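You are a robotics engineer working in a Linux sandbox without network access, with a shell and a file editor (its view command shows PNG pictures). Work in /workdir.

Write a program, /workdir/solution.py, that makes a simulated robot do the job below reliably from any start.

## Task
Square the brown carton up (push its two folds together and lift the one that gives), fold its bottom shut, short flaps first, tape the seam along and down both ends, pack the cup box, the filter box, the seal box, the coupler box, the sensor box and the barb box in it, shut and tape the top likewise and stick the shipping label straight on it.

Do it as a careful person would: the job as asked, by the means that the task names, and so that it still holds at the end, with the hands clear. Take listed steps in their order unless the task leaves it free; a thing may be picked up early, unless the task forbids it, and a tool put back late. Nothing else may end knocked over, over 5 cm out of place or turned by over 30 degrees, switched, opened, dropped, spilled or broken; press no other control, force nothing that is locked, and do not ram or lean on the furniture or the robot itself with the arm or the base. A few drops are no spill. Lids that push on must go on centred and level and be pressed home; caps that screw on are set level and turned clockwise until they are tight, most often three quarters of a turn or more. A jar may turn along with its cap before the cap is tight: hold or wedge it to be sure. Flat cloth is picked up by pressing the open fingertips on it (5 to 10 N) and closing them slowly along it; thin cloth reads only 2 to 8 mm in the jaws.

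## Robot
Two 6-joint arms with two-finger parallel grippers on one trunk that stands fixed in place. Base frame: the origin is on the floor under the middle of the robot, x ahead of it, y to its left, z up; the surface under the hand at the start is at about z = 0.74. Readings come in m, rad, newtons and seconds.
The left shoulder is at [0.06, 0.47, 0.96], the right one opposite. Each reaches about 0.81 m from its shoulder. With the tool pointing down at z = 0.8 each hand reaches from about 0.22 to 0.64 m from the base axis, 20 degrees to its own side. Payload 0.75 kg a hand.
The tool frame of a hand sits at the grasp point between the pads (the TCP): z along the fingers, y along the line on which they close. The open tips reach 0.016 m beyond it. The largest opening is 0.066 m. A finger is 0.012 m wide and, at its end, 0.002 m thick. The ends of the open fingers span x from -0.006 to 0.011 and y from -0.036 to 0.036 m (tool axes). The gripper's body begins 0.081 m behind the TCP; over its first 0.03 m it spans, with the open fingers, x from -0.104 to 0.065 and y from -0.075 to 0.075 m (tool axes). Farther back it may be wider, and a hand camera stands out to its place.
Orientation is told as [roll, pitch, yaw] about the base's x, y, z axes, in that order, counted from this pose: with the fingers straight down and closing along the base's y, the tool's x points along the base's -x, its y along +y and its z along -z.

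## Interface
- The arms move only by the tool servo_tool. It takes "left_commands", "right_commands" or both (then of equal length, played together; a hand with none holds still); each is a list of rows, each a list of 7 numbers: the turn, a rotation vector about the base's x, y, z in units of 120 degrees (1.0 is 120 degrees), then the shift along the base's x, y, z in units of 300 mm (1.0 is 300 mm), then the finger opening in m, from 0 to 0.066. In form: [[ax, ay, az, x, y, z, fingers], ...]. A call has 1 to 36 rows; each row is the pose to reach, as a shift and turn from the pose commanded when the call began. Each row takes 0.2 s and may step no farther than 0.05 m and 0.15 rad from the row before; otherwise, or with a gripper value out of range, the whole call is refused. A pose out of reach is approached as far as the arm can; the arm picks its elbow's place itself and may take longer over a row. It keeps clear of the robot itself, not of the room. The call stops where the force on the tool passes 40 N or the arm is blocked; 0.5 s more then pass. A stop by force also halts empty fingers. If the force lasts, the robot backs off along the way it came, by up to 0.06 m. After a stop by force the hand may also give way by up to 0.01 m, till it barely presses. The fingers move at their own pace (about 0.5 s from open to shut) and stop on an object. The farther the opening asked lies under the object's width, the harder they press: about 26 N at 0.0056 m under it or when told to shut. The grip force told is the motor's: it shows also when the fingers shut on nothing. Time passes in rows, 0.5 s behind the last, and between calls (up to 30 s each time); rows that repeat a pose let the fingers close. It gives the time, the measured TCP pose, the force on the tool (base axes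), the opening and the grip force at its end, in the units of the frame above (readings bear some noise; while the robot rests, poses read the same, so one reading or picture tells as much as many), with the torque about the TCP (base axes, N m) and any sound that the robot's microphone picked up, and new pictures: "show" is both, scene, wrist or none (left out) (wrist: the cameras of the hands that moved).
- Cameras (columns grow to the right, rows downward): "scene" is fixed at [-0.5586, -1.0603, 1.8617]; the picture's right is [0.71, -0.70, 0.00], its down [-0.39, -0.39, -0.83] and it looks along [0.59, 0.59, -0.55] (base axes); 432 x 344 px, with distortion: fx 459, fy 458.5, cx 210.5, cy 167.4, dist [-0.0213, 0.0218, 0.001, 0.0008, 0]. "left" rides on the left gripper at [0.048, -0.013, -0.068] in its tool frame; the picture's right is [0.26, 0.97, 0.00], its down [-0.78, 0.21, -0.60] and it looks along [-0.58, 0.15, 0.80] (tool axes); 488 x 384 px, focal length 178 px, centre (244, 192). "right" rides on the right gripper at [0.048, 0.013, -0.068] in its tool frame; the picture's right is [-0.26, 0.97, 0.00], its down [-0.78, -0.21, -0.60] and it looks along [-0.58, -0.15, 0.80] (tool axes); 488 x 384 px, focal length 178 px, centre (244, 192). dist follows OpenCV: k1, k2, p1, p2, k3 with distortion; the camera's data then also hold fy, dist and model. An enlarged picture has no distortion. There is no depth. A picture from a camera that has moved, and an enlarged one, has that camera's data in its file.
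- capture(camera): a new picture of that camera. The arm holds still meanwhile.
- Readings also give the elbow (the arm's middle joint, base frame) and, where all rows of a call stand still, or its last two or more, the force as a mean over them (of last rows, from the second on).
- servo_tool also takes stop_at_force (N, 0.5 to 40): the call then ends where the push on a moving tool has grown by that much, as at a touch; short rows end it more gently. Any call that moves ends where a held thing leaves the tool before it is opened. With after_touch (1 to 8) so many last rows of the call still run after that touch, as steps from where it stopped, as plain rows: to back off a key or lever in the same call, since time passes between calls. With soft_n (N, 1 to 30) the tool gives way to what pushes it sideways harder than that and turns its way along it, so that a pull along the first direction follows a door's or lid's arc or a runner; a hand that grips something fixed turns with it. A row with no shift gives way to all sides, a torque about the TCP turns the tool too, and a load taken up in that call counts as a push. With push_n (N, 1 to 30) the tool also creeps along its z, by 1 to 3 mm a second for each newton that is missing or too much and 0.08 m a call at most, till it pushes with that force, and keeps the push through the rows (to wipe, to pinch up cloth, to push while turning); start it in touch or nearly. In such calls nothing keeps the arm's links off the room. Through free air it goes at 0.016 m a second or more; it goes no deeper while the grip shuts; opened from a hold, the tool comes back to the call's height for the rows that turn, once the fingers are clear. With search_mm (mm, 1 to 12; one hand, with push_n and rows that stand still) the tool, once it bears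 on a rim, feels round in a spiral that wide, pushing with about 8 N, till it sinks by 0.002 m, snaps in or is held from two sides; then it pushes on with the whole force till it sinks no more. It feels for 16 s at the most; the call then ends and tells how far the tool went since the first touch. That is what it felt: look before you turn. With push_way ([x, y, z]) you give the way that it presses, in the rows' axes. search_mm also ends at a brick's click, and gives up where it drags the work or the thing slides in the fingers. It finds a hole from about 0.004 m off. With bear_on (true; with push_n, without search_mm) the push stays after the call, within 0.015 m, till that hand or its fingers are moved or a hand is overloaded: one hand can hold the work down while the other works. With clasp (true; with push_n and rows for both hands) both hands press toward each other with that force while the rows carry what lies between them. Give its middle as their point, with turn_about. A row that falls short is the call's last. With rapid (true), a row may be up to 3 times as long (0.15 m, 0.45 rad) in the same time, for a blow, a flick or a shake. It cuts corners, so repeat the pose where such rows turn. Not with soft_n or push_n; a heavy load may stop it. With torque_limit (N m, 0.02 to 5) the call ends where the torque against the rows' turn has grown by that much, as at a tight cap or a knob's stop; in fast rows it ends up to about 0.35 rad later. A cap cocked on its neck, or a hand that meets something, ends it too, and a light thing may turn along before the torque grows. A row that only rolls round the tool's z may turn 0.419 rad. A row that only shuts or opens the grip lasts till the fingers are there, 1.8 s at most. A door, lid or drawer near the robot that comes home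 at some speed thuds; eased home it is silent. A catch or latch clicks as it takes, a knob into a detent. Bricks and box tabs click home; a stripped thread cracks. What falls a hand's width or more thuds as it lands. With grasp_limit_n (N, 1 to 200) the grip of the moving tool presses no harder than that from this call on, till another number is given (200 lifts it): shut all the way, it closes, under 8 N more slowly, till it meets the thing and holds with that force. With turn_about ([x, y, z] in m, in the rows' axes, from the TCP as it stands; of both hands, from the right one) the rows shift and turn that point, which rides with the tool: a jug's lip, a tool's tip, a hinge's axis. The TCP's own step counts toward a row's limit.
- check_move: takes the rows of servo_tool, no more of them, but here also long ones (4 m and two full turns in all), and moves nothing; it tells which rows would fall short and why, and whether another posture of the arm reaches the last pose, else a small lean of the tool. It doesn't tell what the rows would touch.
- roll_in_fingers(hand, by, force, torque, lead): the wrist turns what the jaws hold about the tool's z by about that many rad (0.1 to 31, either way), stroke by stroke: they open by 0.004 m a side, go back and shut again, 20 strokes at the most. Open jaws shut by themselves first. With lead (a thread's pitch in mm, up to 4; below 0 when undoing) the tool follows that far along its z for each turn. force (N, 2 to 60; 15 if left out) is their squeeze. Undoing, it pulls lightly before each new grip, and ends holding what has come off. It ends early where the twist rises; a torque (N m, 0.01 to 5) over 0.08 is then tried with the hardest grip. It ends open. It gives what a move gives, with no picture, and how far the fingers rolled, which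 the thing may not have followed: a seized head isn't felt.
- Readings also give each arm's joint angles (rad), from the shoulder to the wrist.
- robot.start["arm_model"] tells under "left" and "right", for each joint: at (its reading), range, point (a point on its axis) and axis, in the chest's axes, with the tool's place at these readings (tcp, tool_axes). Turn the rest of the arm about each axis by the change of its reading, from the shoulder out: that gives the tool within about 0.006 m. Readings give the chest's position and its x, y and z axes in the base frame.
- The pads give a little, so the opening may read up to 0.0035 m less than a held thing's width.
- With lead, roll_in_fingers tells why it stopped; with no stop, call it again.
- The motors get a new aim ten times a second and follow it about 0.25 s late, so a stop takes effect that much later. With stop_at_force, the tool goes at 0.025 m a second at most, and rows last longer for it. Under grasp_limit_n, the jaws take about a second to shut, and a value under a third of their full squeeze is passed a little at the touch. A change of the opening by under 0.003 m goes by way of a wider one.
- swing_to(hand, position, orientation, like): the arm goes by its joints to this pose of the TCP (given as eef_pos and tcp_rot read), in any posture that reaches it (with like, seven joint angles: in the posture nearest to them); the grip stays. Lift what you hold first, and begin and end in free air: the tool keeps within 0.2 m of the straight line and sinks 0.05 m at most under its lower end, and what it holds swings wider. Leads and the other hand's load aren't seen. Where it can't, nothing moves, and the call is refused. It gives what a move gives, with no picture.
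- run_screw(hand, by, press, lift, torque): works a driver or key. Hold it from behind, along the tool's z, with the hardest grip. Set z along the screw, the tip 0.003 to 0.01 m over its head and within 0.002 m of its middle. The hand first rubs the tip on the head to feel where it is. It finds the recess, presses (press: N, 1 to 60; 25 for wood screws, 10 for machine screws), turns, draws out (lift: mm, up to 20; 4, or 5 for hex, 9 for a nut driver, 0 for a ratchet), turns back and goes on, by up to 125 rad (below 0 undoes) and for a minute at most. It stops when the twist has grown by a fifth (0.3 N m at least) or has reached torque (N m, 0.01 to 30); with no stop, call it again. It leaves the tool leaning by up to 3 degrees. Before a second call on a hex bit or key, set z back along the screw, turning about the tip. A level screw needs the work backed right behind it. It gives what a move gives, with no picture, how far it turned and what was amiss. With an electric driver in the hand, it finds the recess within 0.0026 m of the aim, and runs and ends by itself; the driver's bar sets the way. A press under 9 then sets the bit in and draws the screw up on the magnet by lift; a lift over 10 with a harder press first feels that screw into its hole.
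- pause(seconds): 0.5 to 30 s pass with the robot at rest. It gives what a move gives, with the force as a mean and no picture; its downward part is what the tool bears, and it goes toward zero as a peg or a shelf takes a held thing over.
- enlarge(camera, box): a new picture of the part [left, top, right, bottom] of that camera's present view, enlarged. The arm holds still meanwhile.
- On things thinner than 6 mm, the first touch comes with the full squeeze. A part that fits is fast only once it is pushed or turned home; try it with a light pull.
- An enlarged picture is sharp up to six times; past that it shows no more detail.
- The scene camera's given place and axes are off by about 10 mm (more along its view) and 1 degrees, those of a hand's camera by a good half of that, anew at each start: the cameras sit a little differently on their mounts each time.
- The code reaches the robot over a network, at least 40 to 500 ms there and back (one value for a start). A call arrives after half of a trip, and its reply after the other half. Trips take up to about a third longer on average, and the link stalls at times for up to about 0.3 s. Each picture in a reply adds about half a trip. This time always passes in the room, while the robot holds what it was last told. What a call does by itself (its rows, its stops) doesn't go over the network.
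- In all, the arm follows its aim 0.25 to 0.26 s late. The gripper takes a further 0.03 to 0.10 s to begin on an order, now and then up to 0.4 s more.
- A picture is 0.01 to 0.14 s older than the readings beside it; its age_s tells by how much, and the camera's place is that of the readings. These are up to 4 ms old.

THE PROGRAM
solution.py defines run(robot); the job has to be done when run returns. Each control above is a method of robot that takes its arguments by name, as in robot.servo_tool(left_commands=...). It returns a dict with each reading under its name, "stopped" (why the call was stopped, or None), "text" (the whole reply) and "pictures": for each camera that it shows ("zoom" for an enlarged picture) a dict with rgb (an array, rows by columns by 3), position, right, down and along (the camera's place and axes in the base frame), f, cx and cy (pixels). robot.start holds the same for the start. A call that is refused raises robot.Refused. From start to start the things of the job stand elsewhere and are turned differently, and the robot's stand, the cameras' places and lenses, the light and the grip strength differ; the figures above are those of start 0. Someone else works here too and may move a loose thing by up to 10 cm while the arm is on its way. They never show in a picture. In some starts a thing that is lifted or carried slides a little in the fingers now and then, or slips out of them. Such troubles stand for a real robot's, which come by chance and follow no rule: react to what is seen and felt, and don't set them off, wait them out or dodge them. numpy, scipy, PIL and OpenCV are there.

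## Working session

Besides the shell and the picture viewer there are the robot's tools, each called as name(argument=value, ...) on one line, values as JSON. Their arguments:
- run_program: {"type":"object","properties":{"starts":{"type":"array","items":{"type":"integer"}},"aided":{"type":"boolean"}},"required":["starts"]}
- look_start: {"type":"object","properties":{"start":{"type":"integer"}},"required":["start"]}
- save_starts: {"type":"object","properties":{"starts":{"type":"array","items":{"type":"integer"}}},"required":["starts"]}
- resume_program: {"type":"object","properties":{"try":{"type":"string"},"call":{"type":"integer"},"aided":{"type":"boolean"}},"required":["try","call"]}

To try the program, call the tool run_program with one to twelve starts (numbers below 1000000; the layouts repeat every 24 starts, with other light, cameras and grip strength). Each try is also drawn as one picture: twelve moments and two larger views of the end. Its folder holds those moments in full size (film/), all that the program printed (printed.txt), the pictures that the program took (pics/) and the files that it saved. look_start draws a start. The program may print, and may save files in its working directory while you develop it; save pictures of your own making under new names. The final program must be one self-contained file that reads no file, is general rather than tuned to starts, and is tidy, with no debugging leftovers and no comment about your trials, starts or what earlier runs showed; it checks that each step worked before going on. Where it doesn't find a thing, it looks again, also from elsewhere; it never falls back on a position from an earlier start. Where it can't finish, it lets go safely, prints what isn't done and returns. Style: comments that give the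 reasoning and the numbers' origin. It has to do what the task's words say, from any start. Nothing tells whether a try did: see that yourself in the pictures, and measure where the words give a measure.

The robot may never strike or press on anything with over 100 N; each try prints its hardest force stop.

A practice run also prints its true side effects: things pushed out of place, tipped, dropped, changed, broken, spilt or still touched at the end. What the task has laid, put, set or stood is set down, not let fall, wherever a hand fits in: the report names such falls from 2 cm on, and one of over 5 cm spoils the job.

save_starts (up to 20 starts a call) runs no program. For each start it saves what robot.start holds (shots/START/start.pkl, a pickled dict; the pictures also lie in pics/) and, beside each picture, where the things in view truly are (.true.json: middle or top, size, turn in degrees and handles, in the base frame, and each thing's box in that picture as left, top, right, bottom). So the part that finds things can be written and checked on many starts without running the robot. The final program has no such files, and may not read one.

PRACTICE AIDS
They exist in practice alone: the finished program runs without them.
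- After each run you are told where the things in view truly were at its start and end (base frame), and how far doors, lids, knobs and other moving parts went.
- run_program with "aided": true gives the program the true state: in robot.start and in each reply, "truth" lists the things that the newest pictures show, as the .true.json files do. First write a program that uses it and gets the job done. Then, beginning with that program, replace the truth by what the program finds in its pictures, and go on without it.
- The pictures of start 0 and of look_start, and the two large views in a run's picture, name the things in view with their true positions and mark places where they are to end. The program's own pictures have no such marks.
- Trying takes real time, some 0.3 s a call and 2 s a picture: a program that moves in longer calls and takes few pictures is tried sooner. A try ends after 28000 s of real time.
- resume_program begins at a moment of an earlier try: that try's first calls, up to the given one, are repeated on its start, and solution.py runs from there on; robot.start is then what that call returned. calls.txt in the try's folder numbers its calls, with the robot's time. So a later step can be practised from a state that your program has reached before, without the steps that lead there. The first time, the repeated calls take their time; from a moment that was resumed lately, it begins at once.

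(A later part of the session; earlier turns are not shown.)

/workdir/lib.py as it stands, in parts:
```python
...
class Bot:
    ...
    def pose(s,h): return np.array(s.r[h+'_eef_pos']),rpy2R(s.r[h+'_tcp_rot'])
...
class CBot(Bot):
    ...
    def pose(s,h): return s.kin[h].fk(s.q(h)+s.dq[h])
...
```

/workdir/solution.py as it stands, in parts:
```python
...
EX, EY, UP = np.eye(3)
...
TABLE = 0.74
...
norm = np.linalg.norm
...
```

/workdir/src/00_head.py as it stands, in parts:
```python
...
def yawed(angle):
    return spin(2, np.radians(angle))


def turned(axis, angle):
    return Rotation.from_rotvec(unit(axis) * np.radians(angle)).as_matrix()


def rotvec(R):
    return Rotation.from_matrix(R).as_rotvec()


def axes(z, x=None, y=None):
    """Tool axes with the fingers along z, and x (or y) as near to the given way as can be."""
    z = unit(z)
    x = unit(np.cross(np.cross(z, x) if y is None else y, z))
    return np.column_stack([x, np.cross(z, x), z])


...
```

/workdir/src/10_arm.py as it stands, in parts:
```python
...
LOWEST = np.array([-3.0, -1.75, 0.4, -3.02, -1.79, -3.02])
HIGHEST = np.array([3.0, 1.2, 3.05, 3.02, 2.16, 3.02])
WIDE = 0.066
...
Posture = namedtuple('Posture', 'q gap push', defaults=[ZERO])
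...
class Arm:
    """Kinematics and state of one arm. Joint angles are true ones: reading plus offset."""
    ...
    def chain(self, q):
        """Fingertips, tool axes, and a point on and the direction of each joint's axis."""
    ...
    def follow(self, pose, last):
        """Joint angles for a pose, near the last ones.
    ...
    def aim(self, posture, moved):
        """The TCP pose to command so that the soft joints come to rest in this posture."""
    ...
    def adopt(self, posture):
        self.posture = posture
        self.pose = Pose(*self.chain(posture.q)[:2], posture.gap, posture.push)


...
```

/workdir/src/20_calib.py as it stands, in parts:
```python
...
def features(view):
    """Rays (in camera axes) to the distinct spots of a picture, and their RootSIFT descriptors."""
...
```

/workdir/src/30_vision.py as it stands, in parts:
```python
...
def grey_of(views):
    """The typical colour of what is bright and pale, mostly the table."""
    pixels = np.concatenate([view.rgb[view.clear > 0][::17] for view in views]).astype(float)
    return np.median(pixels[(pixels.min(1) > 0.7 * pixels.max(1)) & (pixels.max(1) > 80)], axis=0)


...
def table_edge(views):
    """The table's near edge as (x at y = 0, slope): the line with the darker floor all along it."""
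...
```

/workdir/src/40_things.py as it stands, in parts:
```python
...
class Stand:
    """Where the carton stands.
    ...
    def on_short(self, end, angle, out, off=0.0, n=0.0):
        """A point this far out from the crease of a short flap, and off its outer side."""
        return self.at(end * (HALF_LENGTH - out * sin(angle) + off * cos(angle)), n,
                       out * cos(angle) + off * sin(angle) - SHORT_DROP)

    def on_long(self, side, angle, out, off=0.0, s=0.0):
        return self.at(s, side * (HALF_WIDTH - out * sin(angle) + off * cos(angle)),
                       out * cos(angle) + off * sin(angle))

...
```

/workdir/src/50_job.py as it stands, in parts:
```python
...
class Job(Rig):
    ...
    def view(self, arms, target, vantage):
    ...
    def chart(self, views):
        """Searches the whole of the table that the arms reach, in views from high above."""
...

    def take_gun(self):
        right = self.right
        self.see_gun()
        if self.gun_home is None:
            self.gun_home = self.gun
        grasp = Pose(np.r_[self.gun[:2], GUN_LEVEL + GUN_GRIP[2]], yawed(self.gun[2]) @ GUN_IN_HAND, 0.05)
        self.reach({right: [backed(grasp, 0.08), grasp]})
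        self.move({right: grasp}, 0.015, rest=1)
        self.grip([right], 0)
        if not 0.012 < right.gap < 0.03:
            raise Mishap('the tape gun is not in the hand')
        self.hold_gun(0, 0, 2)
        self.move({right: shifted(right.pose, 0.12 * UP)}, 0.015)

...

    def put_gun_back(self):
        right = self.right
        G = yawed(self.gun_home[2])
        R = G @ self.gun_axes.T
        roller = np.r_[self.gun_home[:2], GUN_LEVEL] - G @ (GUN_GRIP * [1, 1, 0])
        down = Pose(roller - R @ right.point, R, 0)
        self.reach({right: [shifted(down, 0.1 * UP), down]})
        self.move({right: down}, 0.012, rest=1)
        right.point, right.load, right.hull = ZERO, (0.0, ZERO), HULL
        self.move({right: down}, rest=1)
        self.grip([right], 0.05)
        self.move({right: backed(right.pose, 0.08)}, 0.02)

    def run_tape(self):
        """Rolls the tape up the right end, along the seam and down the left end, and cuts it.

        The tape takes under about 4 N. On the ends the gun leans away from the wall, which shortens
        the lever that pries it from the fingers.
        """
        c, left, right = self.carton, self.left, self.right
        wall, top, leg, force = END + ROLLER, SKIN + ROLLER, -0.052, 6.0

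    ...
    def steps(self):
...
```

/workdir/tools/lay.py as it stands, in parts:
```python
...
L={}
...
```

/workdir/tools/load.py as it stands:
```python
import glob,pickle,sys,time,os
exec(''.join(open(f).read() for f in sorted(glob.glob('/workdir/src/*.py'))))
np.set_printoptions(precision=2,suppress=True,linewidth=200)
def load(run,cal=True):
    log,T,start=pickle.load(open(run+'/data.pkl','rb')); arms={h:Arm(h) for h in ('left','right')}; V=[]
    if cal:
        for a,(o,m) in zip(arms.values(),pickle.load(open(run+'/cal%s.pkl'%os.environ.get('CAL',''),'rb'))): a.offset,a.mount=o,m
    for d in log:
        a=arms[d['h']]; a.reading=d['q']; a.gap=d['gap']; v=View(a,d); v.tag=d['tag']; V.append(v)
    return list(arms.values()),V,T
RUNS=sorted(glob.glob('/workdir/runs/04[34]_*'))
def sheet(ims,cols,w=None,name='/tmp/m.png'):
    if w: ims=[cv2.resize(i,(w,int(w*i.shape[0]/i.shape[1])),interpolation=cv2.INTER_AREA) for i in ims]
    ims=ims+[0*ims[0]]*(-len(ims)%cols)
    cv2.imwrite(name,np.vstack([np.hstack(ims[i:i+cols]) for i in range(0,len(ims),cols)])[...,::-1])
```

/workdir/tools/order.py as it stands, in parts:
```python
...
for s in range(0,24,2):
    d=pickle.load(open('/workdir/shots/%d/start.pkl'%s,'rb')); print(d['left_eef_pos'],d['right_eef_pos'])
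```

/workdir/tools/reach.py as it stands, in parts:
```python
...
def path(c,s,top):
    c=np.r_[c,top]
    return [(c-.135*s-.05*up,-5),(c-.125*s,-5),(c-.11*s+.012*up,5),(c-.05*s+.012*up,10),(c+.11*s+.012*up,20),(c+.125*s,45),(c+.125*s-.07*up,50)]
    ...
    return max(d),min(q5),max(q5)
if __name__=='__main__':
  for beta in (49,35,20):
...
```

```bash
cd /workdir; cat > tools/tchart.py <<'EOF'
exec(open('/workdir/tools/load.py').read())
def w180(a,m=180): return (a+m/2)%m-m/2
_find=find
def find(*a,**k):
    t0=time.time(); v,q=_find(*a,**k); Q.append(q); TT.append(time.time()-t0); return v,q
for run in RUNS[int(sys.argv[1])::int(sys.argv[2])]:
    arms,V,T=load(run); Q=[];TT=[]
    for a in arms: a.grey=grey_of([v for v in V if v.arm is a and v.tag=='cal'])
    J=Job.__new__(Job); J.boxes={}; C=[v for v in V if v.tag=='cal']
    t0=time.time(); J.chart(C[:2]+C[-2:]); s=run[-7:]+' %.0fs'%(time.time()-t0)
    def e(v,c,yaw,q): return '(%.0f %.0f %.0f° q%.2f)'%(*(1e3*(v[:2]-np.array(c)[:2])),w180(v[2]-yaw),q)
    t=T['brown carton']; s+=' flat'+e(J.carton.spot,t['centre'],t['yaw'],Q[0])
    t=T['red tape gun']; s+=' gun'+e(J.gun,np.array(t['handles'][0])+.052*yawed(t['yaw'])[:,0],t['yaw'],Q[1])
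    t=T['shipping label']; s+=' label'+e(J.label,t['centre'],t['yaw']+90,Q[2])+'\n   '
    for i,n in enumerate(BOXES): t=T[n+' box']; s+=' '+n[:3]+e(J.boxes[n],t['centre'],t['yaw'],Q[4+2*i])
    print(s,flush=True)
EOF
(python3 tools/tchart.py 0 2 > /tmp/a.txt 2>&1 &) ; python3 tools/tchart.py 1 2; sleep 5; cat /tmp/a.txt
```

```text
start11 5s flat(4 4 -0° q0.93) gun(4 2 1° q0.92) label(0 -0 -0° q0.72)
    cup(2 3 0° q0.86) fil(4 2 -2° q0.45) sea(11 12 6° q0.52) cou(3 1 1° q0.82) sen(1 1 -1° q0.84) bar(1 1 -3° q0.67)
start13 5s flat(3 6 1° q0.83) gun(8 4 2° q0.92) label(6 3 -0° q0.82)
    cup(1 3 2° q0.86) fil(9 -0 -1° q0.49) sea(1 4 -1° q0.64) cou(0 5 -0° q0.85) sen(0 6 0° q0.86) bar(2 6 7° q0.69)
start19 6s flat(2 5 1° q0.93) gun(9 3 1° q0.89) label(8 3 1° q0.66)
    cup(-9 5 1° q0.65) fil(1 11 1° q0.25) sea(-8 6 1° q0.38) cou(-3 6 -0° q0.72) sen(-6 6 -2° q0.77) bar(-4 7 -2° q0.77)
start21 5s flat(-2 -1 0° q0.93) gun(-1 1 0° q0.89) label(-5 -1 -1° q0.67)
    cup(0 -1 -0° q0.79) fil(-1 0 1° q0.52) sea(-1 -0 -2° q0.59) cou(-2 1 -1° q0.82) sen(0 0 -0° q0.86) bar(-1 0 -3° q0.75)
_start5 4s flat(2 3 0° q0.93) gun(4 1 -0° q0.87) label(-0 -0 -1° q0.72)
    cup(5 0 -1° q0.75) fil(4 -1 -1° q0.65) sea(5 0 -3° q0.34) cou(4 -0 -1° q0.82) sen(3 1 -2° q0.81) bar(2 2 -5° q0.75)
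_start8 5s flat(5 -0 -0° q0.86) gun(2 -2 0° q0.94) label(-3 -4 -1° q0.71)
    cup(7 -4 -2° q0.76) fil(7 -2 1° q0.42) sea(9 -3 -0° q0.46) cou(7 -3 -0° q0.80) sen(7 -6 0° q0.78) bar(7 -4 -2° q0.78)
start20 4s flat(1 -5 -1° q0.87) gun(-6 -4 -1° q0.89) label(-11 -6 -2° q0.66)
    cup(8 -8 1° q0.73) fil(14 -3 1° q0.40) sea(6 -6 -1° q0.45) cou(8 -5 -1° q0.86) sen(5 -5 -2° q0.87) bar(6 -4 -1° q0.86)
start12 5s flat(2 9 1° q0.92) gun(9 7 1° q0.93) label(9 4 1° q0.79)
    cup(-2 9 -0° q0.74) fil(-1 7 3° q0.55) sea(-0 10 -5° q0.34) cou(-1 8 2° q0.80) sen(-6 8 2° q0.76) bar(-5 11 -4° q0.74)
start15 5s flat(-1 3 0° q0.92) gun(3 2 1° q0.91) label(-0 1 -1° q0.74)
    cup(-0 4 2° q0.75) fil(1 6 2° q0.34) sea(0 2 -4° q0.51) cou(-2 4 2° q0.82) sen(-2 3 -1° q0.85) bar(-2 3 -0° q0.85)
_start2 5s flat(-2 6 -0° q0.89) gun(3 6 1° q0.87) label(0 3 -1° q0.67)
    cup(-3 3 -2° q0.75) fil(1 4 5° q0.36) sea(-2 5 0° q0.43) cou(-3 4 2° q0.76) sen(-7 1 -1° q0.76) bar(-7 3 -5° q0.71)
start23 5s flat(-6 -4 -1° q0.95) gun(-8 -4 0° q0.86) label(-11 -4 -0° q0.76)
    cup(-2 -5 -0° q0.71) fil(2 -5 -0° q0.50) sea(1 -5 -3° q0.37) cou(-2 -4 -1° q0.83) sen(-4 -2 1° q0.81) bar(-3 -2 0° q0.80)
_start7 5s flat(4 6 1° q0.89) gun(11 7 2° q0.90) label(9 5 -0° q0.74)
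    cup(-0 7 1° q0.83) fil(4 5 -2° q0.50) sea(3 10 -16° q0.42) cou(1 7 1° q0.83) sen(-2 8 -1° q0.77) bar(-1 10 1° q0.73)
```

```bash
cd /workdir; grep -n "enlarge" -B6 -A22 lib.py | head -120; cat exp/common.py | head -40; tail -n 45 runs/042_start20/sol.py; cat runs/042_start20/out.txt | cut -c1-220
```

```text
107-    def zoom(s,c,half):
108-        import os
109-        if not hasattr(s,'sc'): s.sc=pickle.load(open('/workdir/shots/%s/start.pkl'%os.getcwd().split('start')[-1],'rb'))['pictures']['scene']
110-        p=s.sc
111-        v=np.asarray(c)-p['position']; z=v@p['along']; u=p['cx']+p['f']*(v@p['right'])/z; w=p['cy']+p['f']*(v@p['down'])/z
112-        h=half*p['f']/z
113:        return s.take(s.robot.enlarge(camera='scene',box=[int(max(0,u-h)),int(max(0,w-h*.8)),int(min(432,u+h)),int(min(344,w+h*.8))]),'zoom_scene')
114-    def show(s,h,tag=''):
115-        p,R=s.pose(h)
116-        print(tag,h,'t %.1f'%s.r['t'],'p',p.round(4),'p-cmd mm',((p-s.cmd[h][0])*1e3).round(1),'rot-cmd',np.degrees(lg(R@s.cmd[h][1].T)).round(1),'F',s.F(h),'T',s.r[h+'_wrist_torque'],'gap',s.r[h+'_finger_gap'],s.r[h+'_grasp_force'])
117-    def save(s,name='log.pkl'): pickle.dump(s.log,open(name,'wb'))
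118-np.set_printoptions(suppress=True,linewidth=200)
119-DQ={20:{'left':[1.64,0.64,-0.64,-1.72,-1.74,-2.09],'right':[-2.1,-0.23,0.68,3.32,2.3,3.22]},
120-    19:{'left':[-1.29,0.1,0.36,2.2,0.2,-0.23],'right':[1.66,0.2,0.55,-3.1,-3.25,0.4]}}
121-class CBot(Bot):
122-    """works in true coordinates"""
123-    def __init__(s,robot,dq,state=None):
124-        import sys
125-        sys.stdout=open('out.txt','w',buffering=1)
126-        import shutil; shutil.copy('/workdir/solution.py','sol.py')
127-        s.dq={h:np.radians(dq[h]) for h in H}; s.n=-1; s.states={}
128-        s.rc={};s.qc={}
129-        super().__init__(robot)
130-        for h in H: s.sync(h)
131-        if state:
132-            s.cmd,s.rc,s.qc,s.grip,T=pickle.load(open('/workdir/runs/%s/states.pkl'%state[0],'rb'))[state[1]]; s.n=state[1]
133-            s.T={**T,**s.T}
134-    def take(s,r,tag):
135-        r=super().take(r,tag); s.n+=1
from lib import *
def rad(d): return np.radians(d)
def cs(d): return np.cos(rad(d))
def sn(d): return np.sin(rad(d))
def drag(b,to):
    t=b.T['brown carton']; c=np.array(t['centre']); yaw=t['yaw']+90
    def at(c,yaw,z):
        Z=Rz(yaw); o={}
        for h,y,k in (('left',0.06,-1),('right',-0.08,1)):
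            R=Z@Rx(k*25)@Ry(-15)@R0; p=c+Z@[0,y,0]; p[2]=z; o[h]=(tip(p,R),R,0.0)
        return o
    b.go(**at(c,yaw,.80)); b.go(**at(c,yaw,.746),step=.015); b.show('left'); b.show('right')
    b.go(**at(np.array([*to,0]),0,.746),step=.01,rstep=.04); b.tr()
    b.go(**at(np.array([*to,0]),0,.82)); b.show('left'); b.show('right'); b.tr()
def fork(O,u,th,psi,g=0.03,push=0.0,down=0.0):
    C=O+(0.22+0.16*cs(th))*u+(0.16*sn(th)+0.003)*up
    z=-cs(psi)*u-sn(psi)*up; y=-sn(psi)*u+cs(psi)*up
    if th>psi: Lw=C-g*cs(psi)/sn(th)*(cs(th)*u+sn(th)*up)
    else: Lw=C+np.interp(th,[5,psi],[0.011,g*cs(psi)/sn(psi)])*z
    R=frame(z,y=y)
    d=unit(O-C) if th>5 else -u
    return tip(Lw+g/2*y+push*d-down*up,R),R,g
I=np.interp
def walls(b):
    T={t['name'].replace('brown carton','').strip():t for t in b.log[-1][1]['truth']}
    print('   ',{k[:1]:T[k]['centre'] for k in ('','back wall','left wall','right wall') if k in T})
def both(b,L,**kw): return b.go(**{h:[x[h] for x in L] for h in H if h in L[0]},**kw)
class Box:
    def __init__(q,c,az,top):
        q.s=np.array([cs(az),sn(az),0]); q.n=np.cross(q.s,up); q.c=np.r_[c[:2],top]
    def P(q,a,n,z): return q.c+a*q.s+n*q.n+z*up
    def V(q,a,n,z): return a*q.s+n*q.n+z*up
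    def R(q,ls,ln,x): return frame(-q.V(np.tan(rad(ls)),np.tan(rad(ln)),1),x=x)
def finger(p,R,g,side):
    """TCP pose that puts the fingertip on the given side (world direction) at p"""
    y=R[:,1]*np.sign(R[:,1]@side); return tip(p-y*(g/2+.001),R),R,g
def fest(b,h):
    q=b.q(h)+b.dq[h]; p,R,P,A=b.kin[h].fk(q,True); Jv=np.cross(A,p-P).T
    return b.f[h]+np.linalg.solve(Jv*COMP@Jv.T,b.cmd[h][0]-p)
def sarc(B,k,a,r,d=0,n=0): return B.P(k*(.1115-r*sn(a)+(.003+d)*cs(a)),n,-.0055+r*cs(a)+(.003+d)*sn(a))
import sys
sys.path[:0]=["/workdir","/workdir/exp"]
from common import *
def run(robot):
    b=FBot(robot,DQ[20],('037_start20',160))
    B=Box([.390,-.015],147,.9185); M=np.c_[B.s,B.n,up]
    def rep(z=1):
        b.show('right')
        if z: b.zoom(np.array(b.T['shipping label']['centre']),.12)
        print('    ',[v for k,v in b.T['shipping label'].items() if k not in('box','name','size')],b.T['label feeder']['centre'])
    t=b.T['shipping label']; L=Rz(t['yaw']+90); c=np.array(t['centre'])
    yaw=55; d=np.array([cs(yaw),sn(yaw),0]); Rl=frame(d,y=up); pl=np.array([-.043,-.022,0]); hinge=np.array([-.030,0,0])
    def at(c,L,g,out=0,phi=22): T=Ry(phi); R=L@T@Rl; return tip(c+L@(hinge+T@(pl-hinge)-out*d),R),R,g
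    jgo(b,right=at(c+.12*up,L,.03,.04)); b.go(right=at(c,L,.03,.04))
    b.go(right=at(c-.004*up,L,.03),step=.008); rep()
    b.go(right=at(c,L,0),hold=3); rep(); b.cap('right')
    for z,x in ((.01,.001),(.02,.003),(.035,.008),(.05,.016),(.07,.025),(.1,.025)):
        b.go(right=at(c+z*up+x*L[:,0],L,0),step=.004); rep(z in(.02,.05))
    b.go(right=at(c+.2*up,L,0,phi=0),step=.01); rep(0)
    L=Rz(147-180); c=B.P(0,-.04,0)
    b.go(right=at(c+.07*up,L,0,phi=0),step=.015); rep(); b.cap('right')
    b.go(right=at(c+.07*up,L,0,phi=-15),step=.015); rep(0)
    R=B.R(40,45,-up); jgo(b,left=(B.P(.03,.07,.06),R,0.066)); b.cap('left')
    for z in (.04,.025,.015,.008):
        b.go(right=at(c+z*up,L,0,phi=0),step=.005); rep(z<.01); b.cap('left')
jgo right [-0.9   0.21  2.37  1.17  1.56 -0.73]
[164]  r 358 -492 820 | d -1 -1 0 | F 0 -1 2 | g 29.9
     [[0.409, -0.455, 0.815], -89.0, 0, [0.814, 0.816]] [0.435, -0.455, 0.777]
[166]  r 358 -491 819 | d -1 0 -4 | F 3 -1 -8 | g 5.2
     [[0.41, -0.455, 0.819], -89.0, 1, [0.816, 0.822]] [0.436, -0.455, 0.778]
[169]  r 360 -490 827 | d 0 1 -6 | F 8 0 -17 | g 4.2
     [[0.414, -0.455, 0.824], -90.0, 5, [0.817, 0.831]] [0.436, -0.455, 0.783]
[170]  r 363 -490 836 | d 0 1 -8 | F 6 -1 -18 | g 3.3
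     [[0.416, -0.455, 0.829], -91.0, 10, [0.819, 0.84]] [0.435, -0.456, 0.787]
[172]  r 365 -489 861 | d -2 1 2 | F 0 0 -2 | g 0.0
     [[0.411, -0.455, 0.841], -91.0, 61, [0.815, 0.867]] [0.424, -0.456, 0.777]
[173]  r 374 -490 874 | d -1 0 0 | F -2 0 -2 | g 0.0
     [[0.423, -0.458, 0.847], -88.0, 35, [0.815, 0.88]] [0.424, -0.456, 0.777]
[175]  r 384 -491 893 | d 0 0 0 | F 0 1 -2 | g 0.0
     [[0.431, -0.459, 0.864], -87.0, 38, [0.829, 0.9]] [0.424, -0.456, 0.777]
[176]  r 384 -489 924 | d 0 1 0 | F 3 -2 -3 | g 0.0
     [[0.431, -0.458, 0.894], -87.0, 38, [0.859, 0.93]] [0.424, -0.456, 0.777]
[177]  r 358 -490 1014 | d 1 1 -1 | F 3 -1 -1 | g 0.0
     [[0.413, -0.46, 1.002], -92.0, 19, [0.984, 1.02]] [0.424, -0.456, 0.777]
IK short right 0.3529 [ 1.54  0.24  2.62  3.05  1.46 -1.83]
[178]  r 56 -61 982 | d -249 -11 -7 | F 1 -2 2 | g 0.0
     [[0.08, -0.015, 0.982], -59.0, 10, [0.969, 0.995]] [0.424, -0.456, 0.777]
IK short right 0.3466 [ 1.5   0.36  2.57  3.05  1.62 -1.98]
[181]  r 73 -53 979 | d -233 -3 -4 | F 0 0 1 | g 0.0
     [[0.099, -0.008, 0.985], -65.0, 14, [0.964, 1.005]] [0.424, -0.456, 0.777]
jgo left [ 0.66  0.28  1.74  1.08  0.69 -1.51]
IK short right 0.3505 [ 1.53  0.32  2.62  3.05  1.49 -1.75]
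[184]  r 58 -60 955 | d -247 -11 -3 | F 1 2 -4 | g 0.0
     [[0.082, -0.015, 0.953], -58.0, 13, [0.94, 0.966]] [0.424, -0.456, 0.777]
IK short right 0.3502 [ 1.53  0.37  2.62  3.05  1.51 -1.71]
[186]  r 59 -61 941 | d -246 -12 -3 | F 0 -2 2 | g 0.0
     [[0.082, -0.016, 0.935], -58.0, 14, [0.921, 0.95]] [0.424, -0.456, 0.777]
IK short right 0.3494 [ 1.53  0.4   2.61  3.05  1.52 -1.69]
[188]  r 58 -61 932 | d -247 -11 -2 | F 0 -2 2 | g 0.0
     [[0.08, -0.016, 0.925], -57.0, 15, [0.91, 0.94]] [0.424, -0.456, 0.777]
IK short right 0.349 [ 1.53  0.42  2.61  3.05  1.53 -1.67]
[190]  r 59 -61 925 | d -246 -12 -2 | F -1 -2 3 | g 0.0
     [[0.082, -0.017, 0.916], -57.0, 16, [0.9, 0.932]] [0.424, -0.456, 0.777]
```

```bash
cd /workdir; cat tools/lay.py | head -50; python3 -c "
import pickle;L=pickle.load(open('lay.pkl','rb'));print(type(L)); print(L[5] if 5 in L else L)" | cut -c1-1500; grep -v "^ *$" runs/044_start2/printed.txt | head; head -8 runs/044_start2/calls.txt | cut -c1-200
```

```text
import json,glob,numpy as np,pickle
L={}
for s in range(24):
    T={}
    for f in glob.glob('/workdir/shots/%d/pics/*.true.json'%s):
        for t in json.load(open(f))['things']: T[t['name']]=t
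    L[s]=T
    def f(n,k='centre'):
        return '%.2f %5.2f %4d'%(T[n][k][0],T[n][k][1],T[n]['yaw']) if n in T else '      -        '
    bx=[T[n]['centre'] for n in T if n.endswith(' box')]
    print('%2d'%s,'in',f('brown carton inside','top'),'| gun',f('red tape gun'),'| board',f('parts board'),'| lab',f('shipping label'),'| minbox y %.2f'%min([b[1] for b in bx]+[9]),len(bx))
pickle.dump(L,open('/workdir/lay.pkl','wb'))
<class 'dict'>
{'brown carton': {'name': 'brown carton', 'centre': [0.48, 0.001, 0.742], 'size': [0.22, 0.096, 0.004], 'yaw': -78.0, 'tilt': 0, 'foot_top_z': [0.74, 0.743], 'box': [62, 19, 102, 109]}, 'cup box': {'name': 'cup box', 'centre': [0.47, 0.356, 0.765], 'size': [0.056, 0.04, 0.035], 'yaw': -111.0, 'tilt': 0, 'foot_top_z': [0.748, 0.783], 'box': [235, 109, 282, 158]}, 'brown carton inside': {'name': 'brown carton inside', 'top': [0.439, -0.008, 0.823], 'size': [0.208, 0.148], 'yaw': -78.0}, 'filter box': {'name': 'filter box', 'centre': [0.431, 0.268, 0.765], 'size': [0.056, 0.04, 0.035], 'yaw': -118.0, 'tilt': 0, 'foot_top_z': [0.748, 0.783], 'box': [173, 56, 230, 118]}, 'seal box': {'name': 'seal box', 'centre': [0.543, 0.324, 0.765], 'size': [0.056, 0.04, 0.035], 'yaw': -116.0, 'tilt': 0, 'foot_top_z': [0.748, 0.783], 'box': [205, 147, 246, 190]}, 'coupler box': {'name': 'coupler box', 'centre': [0.504, 0.236, 0.765], 'size': [0.056, 0.04, 0.035], 'yaw': -109.0, 'tilt': 0, 'foot_top_z': [0.748, 0.783], 'box': [148, 109, 200, 156]}, 'sensor box': {'name': 'sensor box', 'centre': [0.616, 0.291, 0.765], 'size': [0.056, 0.04, 0.035], 'yaw': -110.0, 'tilt': 0, 'foot_top_z': [0.748, 0.783], 'box': [182, 178, 220, 215]}, 'barb box': {'name': 'barb box', 'centre': [0.577, 0.203, 0.765], 'size': [0.056, 0.04, 0.035], 'yaw': -117.0, 'tilt': 0, 'foot_top_z':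 [0.748, 0.783], 'box': [133, 148, 165, 166]}, 'shipping label': {'name': 'shipping label', 'centre': [0.511, -0.578, 0.815], 'size': 
1 0.8 s swing_to
2 1.6 s swing_to
3 5.0 s servo_tool
4 5.0 s capture
5 5.2 s capture
6 11.0 s servo_tool
7 11.1 s capture
8 11.2 s capture
```

```bash
cd /workdir
cat > tools/dry.py <<'EOF'
exec(open('/workdir/tools/load.py').read())
import inspect
LAY=pickle.load(open('/workdir/lay.pkl','rb'))
for r in sorted(glob.glob('/workdir/runs/*/data.pkl')):
    k=int(r.split('start')[1].split('/')[0])
    if k<24 and r[14:17] in('043','044'): LAY[k]={**pickle.load(open(r,'rb'))[1],**LAY[k]}
EDGE=pickle.load(open('/workdir/edges.pkl','rb')) if os.path.exists('/workdir/edges.pkl') else {}
def grid(xs,ys,zs): return np.array(list(itertools.product(xs,ys,zs)),float)
BODY=np.vstack([grid([-.015,0,.015],np.linspace(-.075,.075,7),[-.097,-.127]),grid([-.025,.025],[-.035,.035],[-.15,-.18,-.216]),
  [[x,y,z] for x,z in((-.1045,-.112),(-.0665,-.13),(-.115,-.135),(-.04,-.15)) for y in(-.021,.021)],grid([.044,.068],[-.027,.027],[-.083,-.107])])
def cloud(arm,P):
    p,R,pts,_=arm.chain(P.q); g=max(P.gap,.021 if arm.load[0] else 0)/2
    fin=np.array([[x,k*(g+w*t),-.097*t] for t in(0,.2,.4,.6,.8) for k in(1,-1) for w in(0,.042) for x in(-.006-.016*t,.008+.01*t)])
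    L=[fin,BODY]
    if arm.load[0]:
        G=np.vstack([np.c_[.0565*RING[::2]+GUN_ROLL[:2],np.full(9,z)] for z in(-.025,.025)]+[[[-.3,.034,0],[-.25,.034,0]]]); L.append(arm.point+G@GUN_IN_HAND.T)
    c=p+np.vstack(L)@R.T
    fore=np.linspace(pts[2],pts[3],9)
    return np.vstack([c,fore]),np.r_[np.zeros(len(c)),np.full(9,.033)]
def box(c,r,centre,size,yaw):
    d=abs((c-centre)@(yawed(yaw) if np.isscalar(yaw) else yaw))-np.array(size)/2
    d=norm(np.maximum(d,0),axis=1)+np.minimum(d.max(1),0)-r
    return d.min(),part(d.argmin(),len(d))
def part(i,n): return 'fing' if i<40 else 'rail' if i<82 else 'body' if i<94 else 'mount' if i<102 else 'cam' if i<110 else 'fore' if i>=n-9 else 'gun'
class Dry(Job):
    def __init__(s,k):
        class Rb: start=pickle.load(open('/workdir/shots/%d/start.pkl'%k,'rb'))
        super().__init__(Rb); s.T=T=LAY[k]; s.rep={}; s.rows=0; s.pics=0; s.gone=set()
        s.E=EDGE.get(k,(T['brown carton']['centre'][0]-.15,0))
    def anchor(s,arm): arm.command=arm.aim(arm.posture,0.0)
    def survey(s):
        T=s.T
        for a in s.arms: a.adopt(Posture(CALIBRATION[-1],WIDE)); s.anchor(a)
        s.edge=s.E; t=T['brown carton']; s.carton=Stand(*t['centre'][:2],t['yaw']+180,TABLE)
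        t=T['red tape gun']; s.gun=np.r_[(np.array(t['handles'][0])+.052*yawed(t['yaw'])[:,0])[:2],t['yaw']]
        t=T['shipping label']; s.label=np.r_[t['centre'][:2],t['yaw']+90]
        for n in BOXES: t=T.get(n+' box',T['parts board']); s.boxes[n]=np.r_[t['centre'][:2],t['yaw']]
    def seek(s,name,arms,target,vantages,colour,shape,guess,*a,**k):
        s.view(arms,target,vantages[0]); return np.array(guess,float)
    def look(s,arms): s.pics+=len(arms); return []
    def feel_table(s,paths): s.move(paths,.004)
    def pack(s,name): s.gone.add(name); super().pack(name)
    def check(s,ok,what): pass
    def where(s):
        f=sys._getframe(); names=[]
        while f: names.append((f.f_code.co_name,f.f_lineno,f.f_code.co_filename)); f=f.f_back
        tr=any(n[0]=='travel' for n in names)
        own=[n for n in names if n[2]=='<string>' and n[0] in Job.__dict__ and n[0] not in('reach','seek','view','both','park')]
        return own[-1][0]+('.'+own[0][0] if len(own)>1 else '')+(':%d'%(own[0][1]-OFF))+('T' if tr else ''),tr
    def flag(s,w,k,v,txt=''):
        d=s.rep.setdefault(w,{})
        if k not in d or v<d[k][0]: d[k]=v,txt
    def move(s,paths,*a,**k):
        w,_=s.where()
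        for arm in paths:
            def fol(pose,last,arm=arm):
                q=Arm.follow(arm,pose,last); p,R=arm.chain(q)[:2]
                e=norm(p+R@arm.point-pose.p-pose.R@arm.point); an=np.degrees(norm(rotvec(R@pose.R.T)))
                if e>.002: s.flag(w,arm.name[0]+' IKmm',-e)
                if an>3: s.flag(w,arm.name[0]+' IKdeg',-an/1e3,'q%s'%''.join(str(i) for i in range(6) if q[i]<LOWEST[i]+.02 or q[i]>HIGHEST[i]-.02))
                if abs(q-last).max()>.5: s.flag(w,arm.name[0]+' jump',-abs(q-last).max()*.0573)
                return q
            arm.follow=fol
        super().move(paths,*a,**k)
        for arm in paths: del arm.follow
    def play(s,tracks,rest=0):
        w,tr=s.where(); T=s.T; n=len(next(iter(tracks.values())))
        for i in list(range(0,n,1 if tr else 3))+[n-1]:
            C={a:cloud(a,tracks[a][i] if a in tracks else a.posture) for a in s.arms}
            (c1,r1),(c2,r2)=C.values(); D=norm(c1[:,None]-c2,axis=2)-r1[:,None]-r2
            if D.min()<.015: u,v=np.unravel_index(D.argmin(),D.shape); s.flag(w,'arms',D.min(),part(u,len(c1))+'/'+part(v,len(c2)))
            for a in tracks:
                c,r=C[a]; O={}
                O['table']=box(c[40:],r[40:],[s.E[0]+.5,0,.64],[1,3,.2],0)
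                O['platform']=box(c,r,[-.02,0,.733],[.36,1.2,.2],0)
                O['poster']=box(c,r,[s.E[0]+.45,0,.9],[.1,.7,.35],0)
                t=T['label feeder']; O['feeder']=box(c,r,t['centre'],t['size'],t['yaw'])
                if not s.right.load[0] and not(a is s.right and ('take_gun' in w or 'gun_back' in w) and not tr):
                    G=yawed(s.gun[2]); o=np.r_[s.gun[:2],GUN_LEVEL]-G@(GUN_GRIP*[1,1,0])
                    O['gun']=min([box(c,r,o+G@GUN_ROLL,[.105,.045,.052],s.gun[2]+k) for k in(0,45,90,135)]+[box(c,r,o+G@[-.03,.012,0],[.085,.05,.058],s.gun[2]),box(c,r,o+G@[-.235,.034,0],[.13,.021,.026],s.gun[2])])
                B=[box(c,r,[*v[:2],.7655],BOX,v[2]) for n_,v in s.boxes.items() if n_ not in s.gone]
                if B: O['boxes']=min(B)
                t=T['parts board']; O['board']=box(c,r,t['centre'],t['size'],t['yaw'])
                k=s.carton
                if k.rim>.8 and (tr or 'pack' in w or 'gun_back' in w or 'take_gun' in w or 'run_tape' in w or 'label' in w):
                    M=np.c_[k.s,k.n,UP]; j=0 if tr or 'pack' in w else 40
                    B=[box(c[j:],r[j:],k.at(e*HALF_LENGTH,0,(TABLE-k.rim)/2),[.004,.167,k.rim-TABLE],M) for e in(1,-1)]+[box(c[j:],r[j:],k.at(0,e*HALF_WIDTH,(TABLE-k.rim)/2),[.227,.004,k.rim-TABLE],M) for e in(1,-1)]
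                    if len(s.flaps) and s.ceiling>k.rim+.02:
                        for e in(1,-1):
                            B.append(box(c,r,k.on_short(e,s.flaps[0],.04),[.004,.16,.08],turned(k.n,-e*s.flaps[0]*-1)@M))
                            B.append(box(c,r,k.on_long(e,s.flaps[1],.04),[.223,.004,.08],turned(k.s,-e*s.flaps[1])@M))
                    O['carton']=min(B)
                for k,(d,t) in O.items():
                    if d<(.003 if k in('boxes','board') else .008): s.flag(w,a.name[0]+' '+k,d,t)
        super().play(tracks,rest)
    def send(s,rows):
        s.rows+=len(next(iter(rows.values())))+4
        for arm,track in rows.items():
            last=arm.command
            for p,R,g in track:
                if norm(p-last[0])>.049 or norm(rotvec(R@last[1].T))>.148: s.flag(s.where()[0],'REFUSED',0)
                last=p,R
            arm.command=last; arm.reading=arm.posture.q; w=s.where()[0]
            arm.gap=max(arm.posture.gap,.021 if 'take_gun' in w else .04 if 'pack' in w else 0)
        s.heard='rip snap'
OFF=sum(len(open(f).readlines()) for f in sorted(glob.glob('/workdir/src/*.py'))[:5])
def dry(k,only=None):
    J=Dry(k); out=['== %d edge %.2f'%(k,J.E[0])]
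    for name,step in J.steps():
        try: step()
        except Mishap as e: out.append('  MISHAP %s: %s'%(name,e))
        for w,d in J.rep.items():
            l='  %s%s '%('^' if J.carton.rim==UPRIGHT and 'shut' in w else '',w.replace('shut_and_tape.',''))+', '.join('%s %.0f %s'%(k,v*1e3,t) for k,(v,t) in d.items())
            if not only or any(o in l for o in only): out.append(l)
        J.rep={}
    out[0]+=' time %.0fs pics %d'%(J.rows*.2,J.pics); return '\n'.join(out) if len(out)>1 or not only else ''
if __name__=='__main__':
    from multiprocessing import Pool
    ks=[int(a) for a in sys.argv[1:] if a.isdigit()] or range(24); only=[a for a in sys.argv[1:] if not a.isdigit()]
    print('\n'.join(x for x in Pool(2).starmap(dry,[(k,only) for k in ks]) if x))
EOF
cat > /tmp/e.py <<'EOF'
exec(open('/workdir/tools/load.py').read())
E={}
for run in RUNS:
    arms,V,T=load(run); E[int(run.split('start')[1])]=e=table_edge(V[:2]); print(run[-7:],np.round(e,3),T['brown carton']['centre'][0]-e[0])
pickle.dump(E,open('/workdir/edges.pkl','wb'))
EOF
export OMP_NUM_THREADS=1 OPENBLAS_NUM_THREADS=1; python3 /tmp/e.py; time python3 tools/dry.py 20 5
```

```text
start20 [0.25 0.02] 0.15899999999999986
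start11 [ 0.2 -0. ] 0.21399999999999994
start12 [ 0.25 -0.02] 0.1339999999999999
start13 [ 0.25 -0.02] 0.15899999999999986
start15 [ 0.3 -0. ] 0.16399999999999987
start19 [ 0.3  -0.02] 0.20899999999999985
_start2 [ 0.34 -0.  ] 0.1379999999999998
start21 [ 0.24 -0.  ] 0.20199999999999993
start23 [0.34 0.02] 0.18899999999999983
_start5 [ 0.35 -0.  ] 0.12999999999999978
_start7 [ 0.26 -0.02] 0.22499999999999987
_start8 [0.25 0.02] 0.15799999999999986
== 20 edge 0.25 time 835s pics 34
  stand_up.carry:256 r gun 3 rail
  stand_up.carry:257 r gun 5 rail
  fold_short_flaps:359 arms 14 fing/fing
  run_tape:464T r poster -38 gun
  run_tape:466 r poster -14 gun
  run_tape:468 r poster 0 gun
  put_gun_back:439T r poster -6 gun
  put_gun_back:440 r table -2 rail
  pack:550T l poster -15 mount
  pack:551 l poster -16 mount
  pack:552 l poster -15 mount
  pack:555 l poster -15 mount
  pack:558T l poster 1 mount
  pack:559 l carton 7 cam
  pack:560 l carton 7 cam
  pack:559 l carton 7 cam
  pack:560 l carton 7 cam
  bring_to_gun:306 arms 0 rail/rail
  ^fold_short_flaps:359 arms 14 fing/fing
  ^fold_long_flaps:387 l jump -35 , l IKdeg -27 q5
  ^fold_long_flaps:388 l IKdeg -27 q5
  ^fold_long_flaps:389 l IKdeg -27 q5
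  ^fold_long_flaps:392 r IKdeg -6 q35, r jump -51 
  ^fold_long_flaps:395 r IKdeg -5 q35
  ^fold_long_flaps:398 l IKdeg -4 q, l jump -29 
  ^fold_long_flaps:400 l IKdeg -3 q
  ^fold_long_flaps:405 r IKdeg -10 q35
  ^run_tape:464T r poster -49 gun
  ^run_tape:466 r poster -14 gun
  ^run_tape:468 r poster -5 gun
  ^run_tape:470 r poster 4 gun
  ^run_tape:471 r poster 5 gun
  ^put_gun_back:439T r poster -9 gun
  ^put_gun_back:440 r table -2 rail
== 5 edge 0.35 time 856s pics 34
  bring_to_gun.release_flaps:288 l IKdeg -7 q2
  fold_short_flaps:359 arms 14 fing/fing
  fold_long_flaps:387 l IKdeg -4 q, l jump -30 
  fold_long_flaps:398 l jump -35 , l IKdeg -27 q35
  fold_long_flaps:400 l IKdeg -26 q35
  fold_long_flaps:403 l IKdeg -12 q35
  run_tape:464T r poster 7 gun
  run_tape:479 l IKdeg -36 q3
  run_tape:482 arms -6 fore/gun
  run_tape:483 arms -5 fore/gun
  run_tape:487 arms 11 cam/gun
  run_tape:490 arms 6 cam/gun
  run_tape:492 arms -1 fore/gun
  run_tape:494 arms -5 fore/gun
  run_tape:495 l IKdeg -37 q3
  put_gun_back:440 r table -2 rail
  pack:559 l IKdeg -5 q1
  pack:560 l IKdeg -5 q1
  pack:562 l IKdeg -6 q12
  pack:559 l IKdeg -12 q12, l IKmm -21 , l carton 7 rail
  pack:560 l IKmm -20 , l IKdeg -11 q12, l carton 3 fing
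  pack:562 l IKdeg -9 q2
  pack:559 l IKdeg -4 q2
  pack:562 l IKdeg -5 q2
  pack:559 l IKdeg -10 q2
  pack:562 l IKdeg -11 q2
  pack:559 l IKdeg -5 q2, l carton 7 cam
  pack:560 l carton 7 cam
  pack:562 l IKdeg -6 q2
  pack:559 l IKdeg -11 q2, l carton 7 cam
  pack:560 l carton 7 cam
  pack:562 l IKdeg -12 q2
  bring_to_gun:306 l IKdeg -13 q2
  ^fold_short_flaps:359 arms 14 fing/fing
  ^fold_long_flaps:392 r IKdeg -6 q35, r jump -51 
  ^fold_long_flaps:395 r IKdeg -5 q35
  ^fold_long_flaps:405 r IKdeg -10 q35
  ^run_tape:464T r poster 3 gun
  ^put_gun_back:440 r table -2 rail
real	0m10.055s
user	0m18.640s
sys	0m0.224s
```

```bash
cd /workdir; cat > /tmp/p.py <<'EOF'
exec(open('/workdir/tools/load.py').read())
E=pickle.load(open('/workdir/edges.pkl','rb'))
for run in RUNS:
    arms,V,T=load(run); V=[v for v in V if v.tag=='cal']; F=[features(v) for v in V]; P=[]
    for i in range(0,len(V),2):
        for j in range(1,len(V),2):
            d=1-F[i][1]@F[j][1].T; b=d.argmin(1); n,s=np.partition(d,1,axis=1)[:,:2].T
            for k in np.flatnonzero(n<.6*s):
                a=V[i].axes@F[i][0][k]; c=V[j].axes@F[j][0][b[k]]
                t=np.linalg.lstsq(np.c_[a,-c],V[j].origin-V[i].origin,rcond=None)[0]; p,q=V[i].origin+t[0]*a,V[j].origin+t[1]*c
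                if norm(p-q)<.003 and t.min()>.1: P.append((p+q)/2)
    P=np.array(P); P=P[(P[:,2]>.77)&(P[:,0]>.55)&(P[:,0]<1)]; w=np.ones(len(P))
    for _ in range(30):
        A=np.c_[np.ones(len(P)),P[:,1],P[:,2]-.74]; x=np.linalg.lstsq(A*w[:,None],P[:,0]*w,rcond=None)[0]; r=A@x-P[:,0]; w=1/(1+(r/.004)**2)**.5
    I=P[abs(r)<.005]; k=int(run.split('start')[1]); print(k,np.round(E[k],3),np.round(x*1000),len(I),I.min(0),I.max(0),'maxbox x',max(t['centre'][0] for n,t in T.items() if n.endswith(' box')))
arms,V,T=load(RUNS[0]); sheet([V[i].rgb for i in(0,1,2,3)],2)
EOF
python3 /tmp/p.py
```

```text
20 [0.25 0.02] [703. 282. 599.] 3806 [ 0.68 -0.27  0.77] [0.9  0.17 1.01] maxbox x 0.599
11 [ 0.2 -0. ] [651. 115. 579.] 3315 [ 0.67 -0.13  0.77] [0.84 0.29 1.  ] maxbox x 0.625
12 [ 0.25 -0.02] [686. -80. 581.] 3873 [ 0.7  -0.25  0.77] [0.85 0.16 1.  ] maxbox x 0.641
13 [ 0.25 -0.02] [680. -22. 574.] 3647 [ 0.7  -0.29  0.77] [0.84 0.11 1.  ] maxbox x 0.615
15 [ 0.3 -0. ] [758.  97. 577.] 6979 [ 0.75 -0.28  0.77] [0.99 0.7  1.03] maxbox x 0.561
19 [ 0.3  -0.02] [ 743. -111.  585.] 6493 [ 0.72 -0.21  0.77] [0.91 0.38 1.01] maxbox x 0.69
2 [ 0.34 -0.  ] [800. 106. 586.] 3552 [ 0.81 -0.14  0.77] [0.99 0.29 1.  ] maxbox x 0.663
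21 [ 0.24 -0.  ] [ 670. -117.  582.] 4383 [ 0.68 -0.25  0.77] [0.84 0.18 1.  ] maxbox x 0.471
23 [0.34 0.02] [768.  10. 584.] 3447 [ 0.78 -0.31  0.77] [0.92 0.11 1.  ] maxbox x 0.594
5 [ 0.35 -0.  ] [808. 248. 598.] 2823 [ 0.75 -0.33  0.77] [0.98 0.1  1.  ] maxbox x 0.616
7 [ 0.26 -0.02] [663.  -7. 570.] 3925 [ 0.68 -0.16  0.77] [0.82 0.26 1.  ] maxbox x 0.655
8 [0.25 0.02] [659.   7. 577.] 3896 [ 0.67 -0.15  0.77] [0.82 0.27 1.01] maxbox x 0.577
```

View /tmp/m.png

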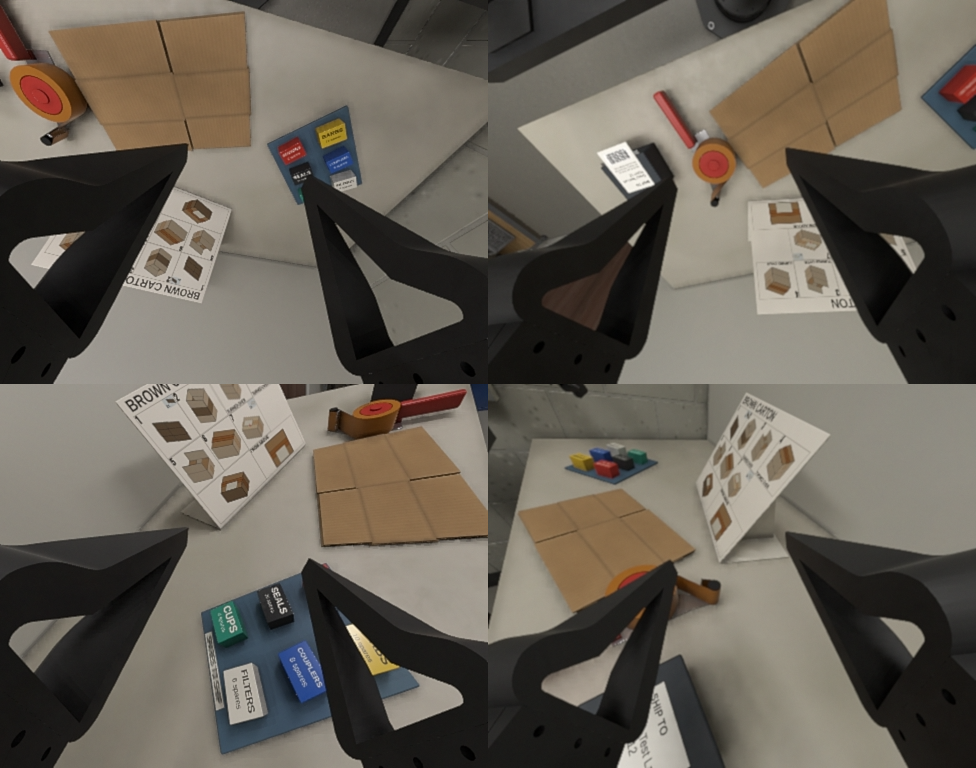

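```bash
cd /workdir; python3 - <<'EOF'
s=open('tools/dry.py').read()
s=s.replace("or range(24); only","or [k for k in range(24) if all(n in LAY[k] for n in('red tape gun','brown carton','shipping label','label feeder','parts board')) and 'handles' in LAY[k]['red tape gun']]; only")
s=s.replace("print('time',","print(len(ks),'layouts, time',")
open('tools/dry.py','w').write(s)
EOF
time python3 tools/dry.py
```

```text
square_up.slide_flat:168  r IKdeg -9 q1 @19 x1
square_up.slide_flat:169  r IKdeg -9 q1 @19 x1
square_up.open_sleeve:216  r feeder -6 cam @8 x1
square_up.open_sleeve:218  r feeder -10 cam @8 x1
square_up.open_sleeve:219  r feeder -9 cam @8 x1
square_up.open_sleeve:220  r feeder -10 cam @8 x1
square_up.open_sleeve:221  r feeder -10 cam @8 x1
square_up.open_sleeve:223  r feeder -10 cam @8 x1
turn_over.carry:251  r gun 6 mount @8 x1
stand_up.carry:252  r feeder 8 cam @8 x1
turn_over.carry:252  r gun 6 mount @8 x1
stand_up.carry:256  r gun 3 rail @20 x3
stand_up.carry:257  r gun 5 rail @20 x3
fold_short_flaps:359  arms 14 fing/fing @23 x12
fold_long_flaps:387  l jump -38  @2 x1
fold_long_flaps:398  l IKdeg -27 q35 @5 x1
fold_long_flaps:400  l IKdeg -26 q35 @5 x1
fold_long_flaps:403  l IKdeg -12 q35 @5 x1
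take_gun:423  r table 8 rail @23 x1
put_gun_back:440  r table -4 rail @23 x12
run_tape:479  l IKdeg -36 q3 @5 x1
run_tape:482  arms -6 fore/gun @5 x1
run_tape:483  arms -5 fore/gun @5 x1
run_tape:487  arms 11 cam/gun @5 x1
run_tape:490  arms 6 cam/gun @5 x1
run_tape:492  arms -1 fore/gun @5 x1
run_tape:494  arms -5 fore/gun @5 x1
run_tape:495  l IKdeg -37 q3 @5 x1
pack:551  l IKmm -24  @19 x2 | l IKdeg -11 q2 @19 x1
pack:552  l IKmm -24  @19 x2 | l IKdeg -8 q12 @19 x1
pack:555  l IKmm -47  @19 x2 | l IKdeg -45 q12 @19 x1 | l jump -44  @19 x1
pack:558T  REFUSED 0  @12 x1
pack:559  l carton 7 cam @2 x12 | l IKdeg -12 q12 @5 x2 | l IKmm -29  @23 x2
pack:560  l carton 3 fing @5 x12 | l IKmm -20  @5 x1 | l IKdeg -11 q12 @5 x1
pack:562  l IKdeg -12 q2 @5 x2
^bring_to_gun:306  l IKdeg -13 q2 @5 x3 | arms 0 rail/rail @11 x11
^fold_short_flaps:359  arms 14 fing/fing @2 x12
^fold_long_flaps:387  l IKdeg -28 q5 @8 x9 | l jump -45  @15 x2
^fold_long_flaps:388  l IKdeg -28 q5 @8 x9
^fold_long_flaps:389  l IKdeg -28 q5 @8 x9
^fold_long_flaps:392  r jump -56  @8 x12
^fold_long_flaps:405  r IKdeg -10 q35 @19 x12
^take_gun:423  r table 8 rail @23 x1
^put_gun_back:440  r table -4 rail @23 x12
^run_tape:466  r poster 1 gun @11 x1
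^run_tape:468  r poster 5 gun @11 x1
12 layouts, time 837.0
real	0m52.630s
user	1m39.600s
sys	0m0.329s
```

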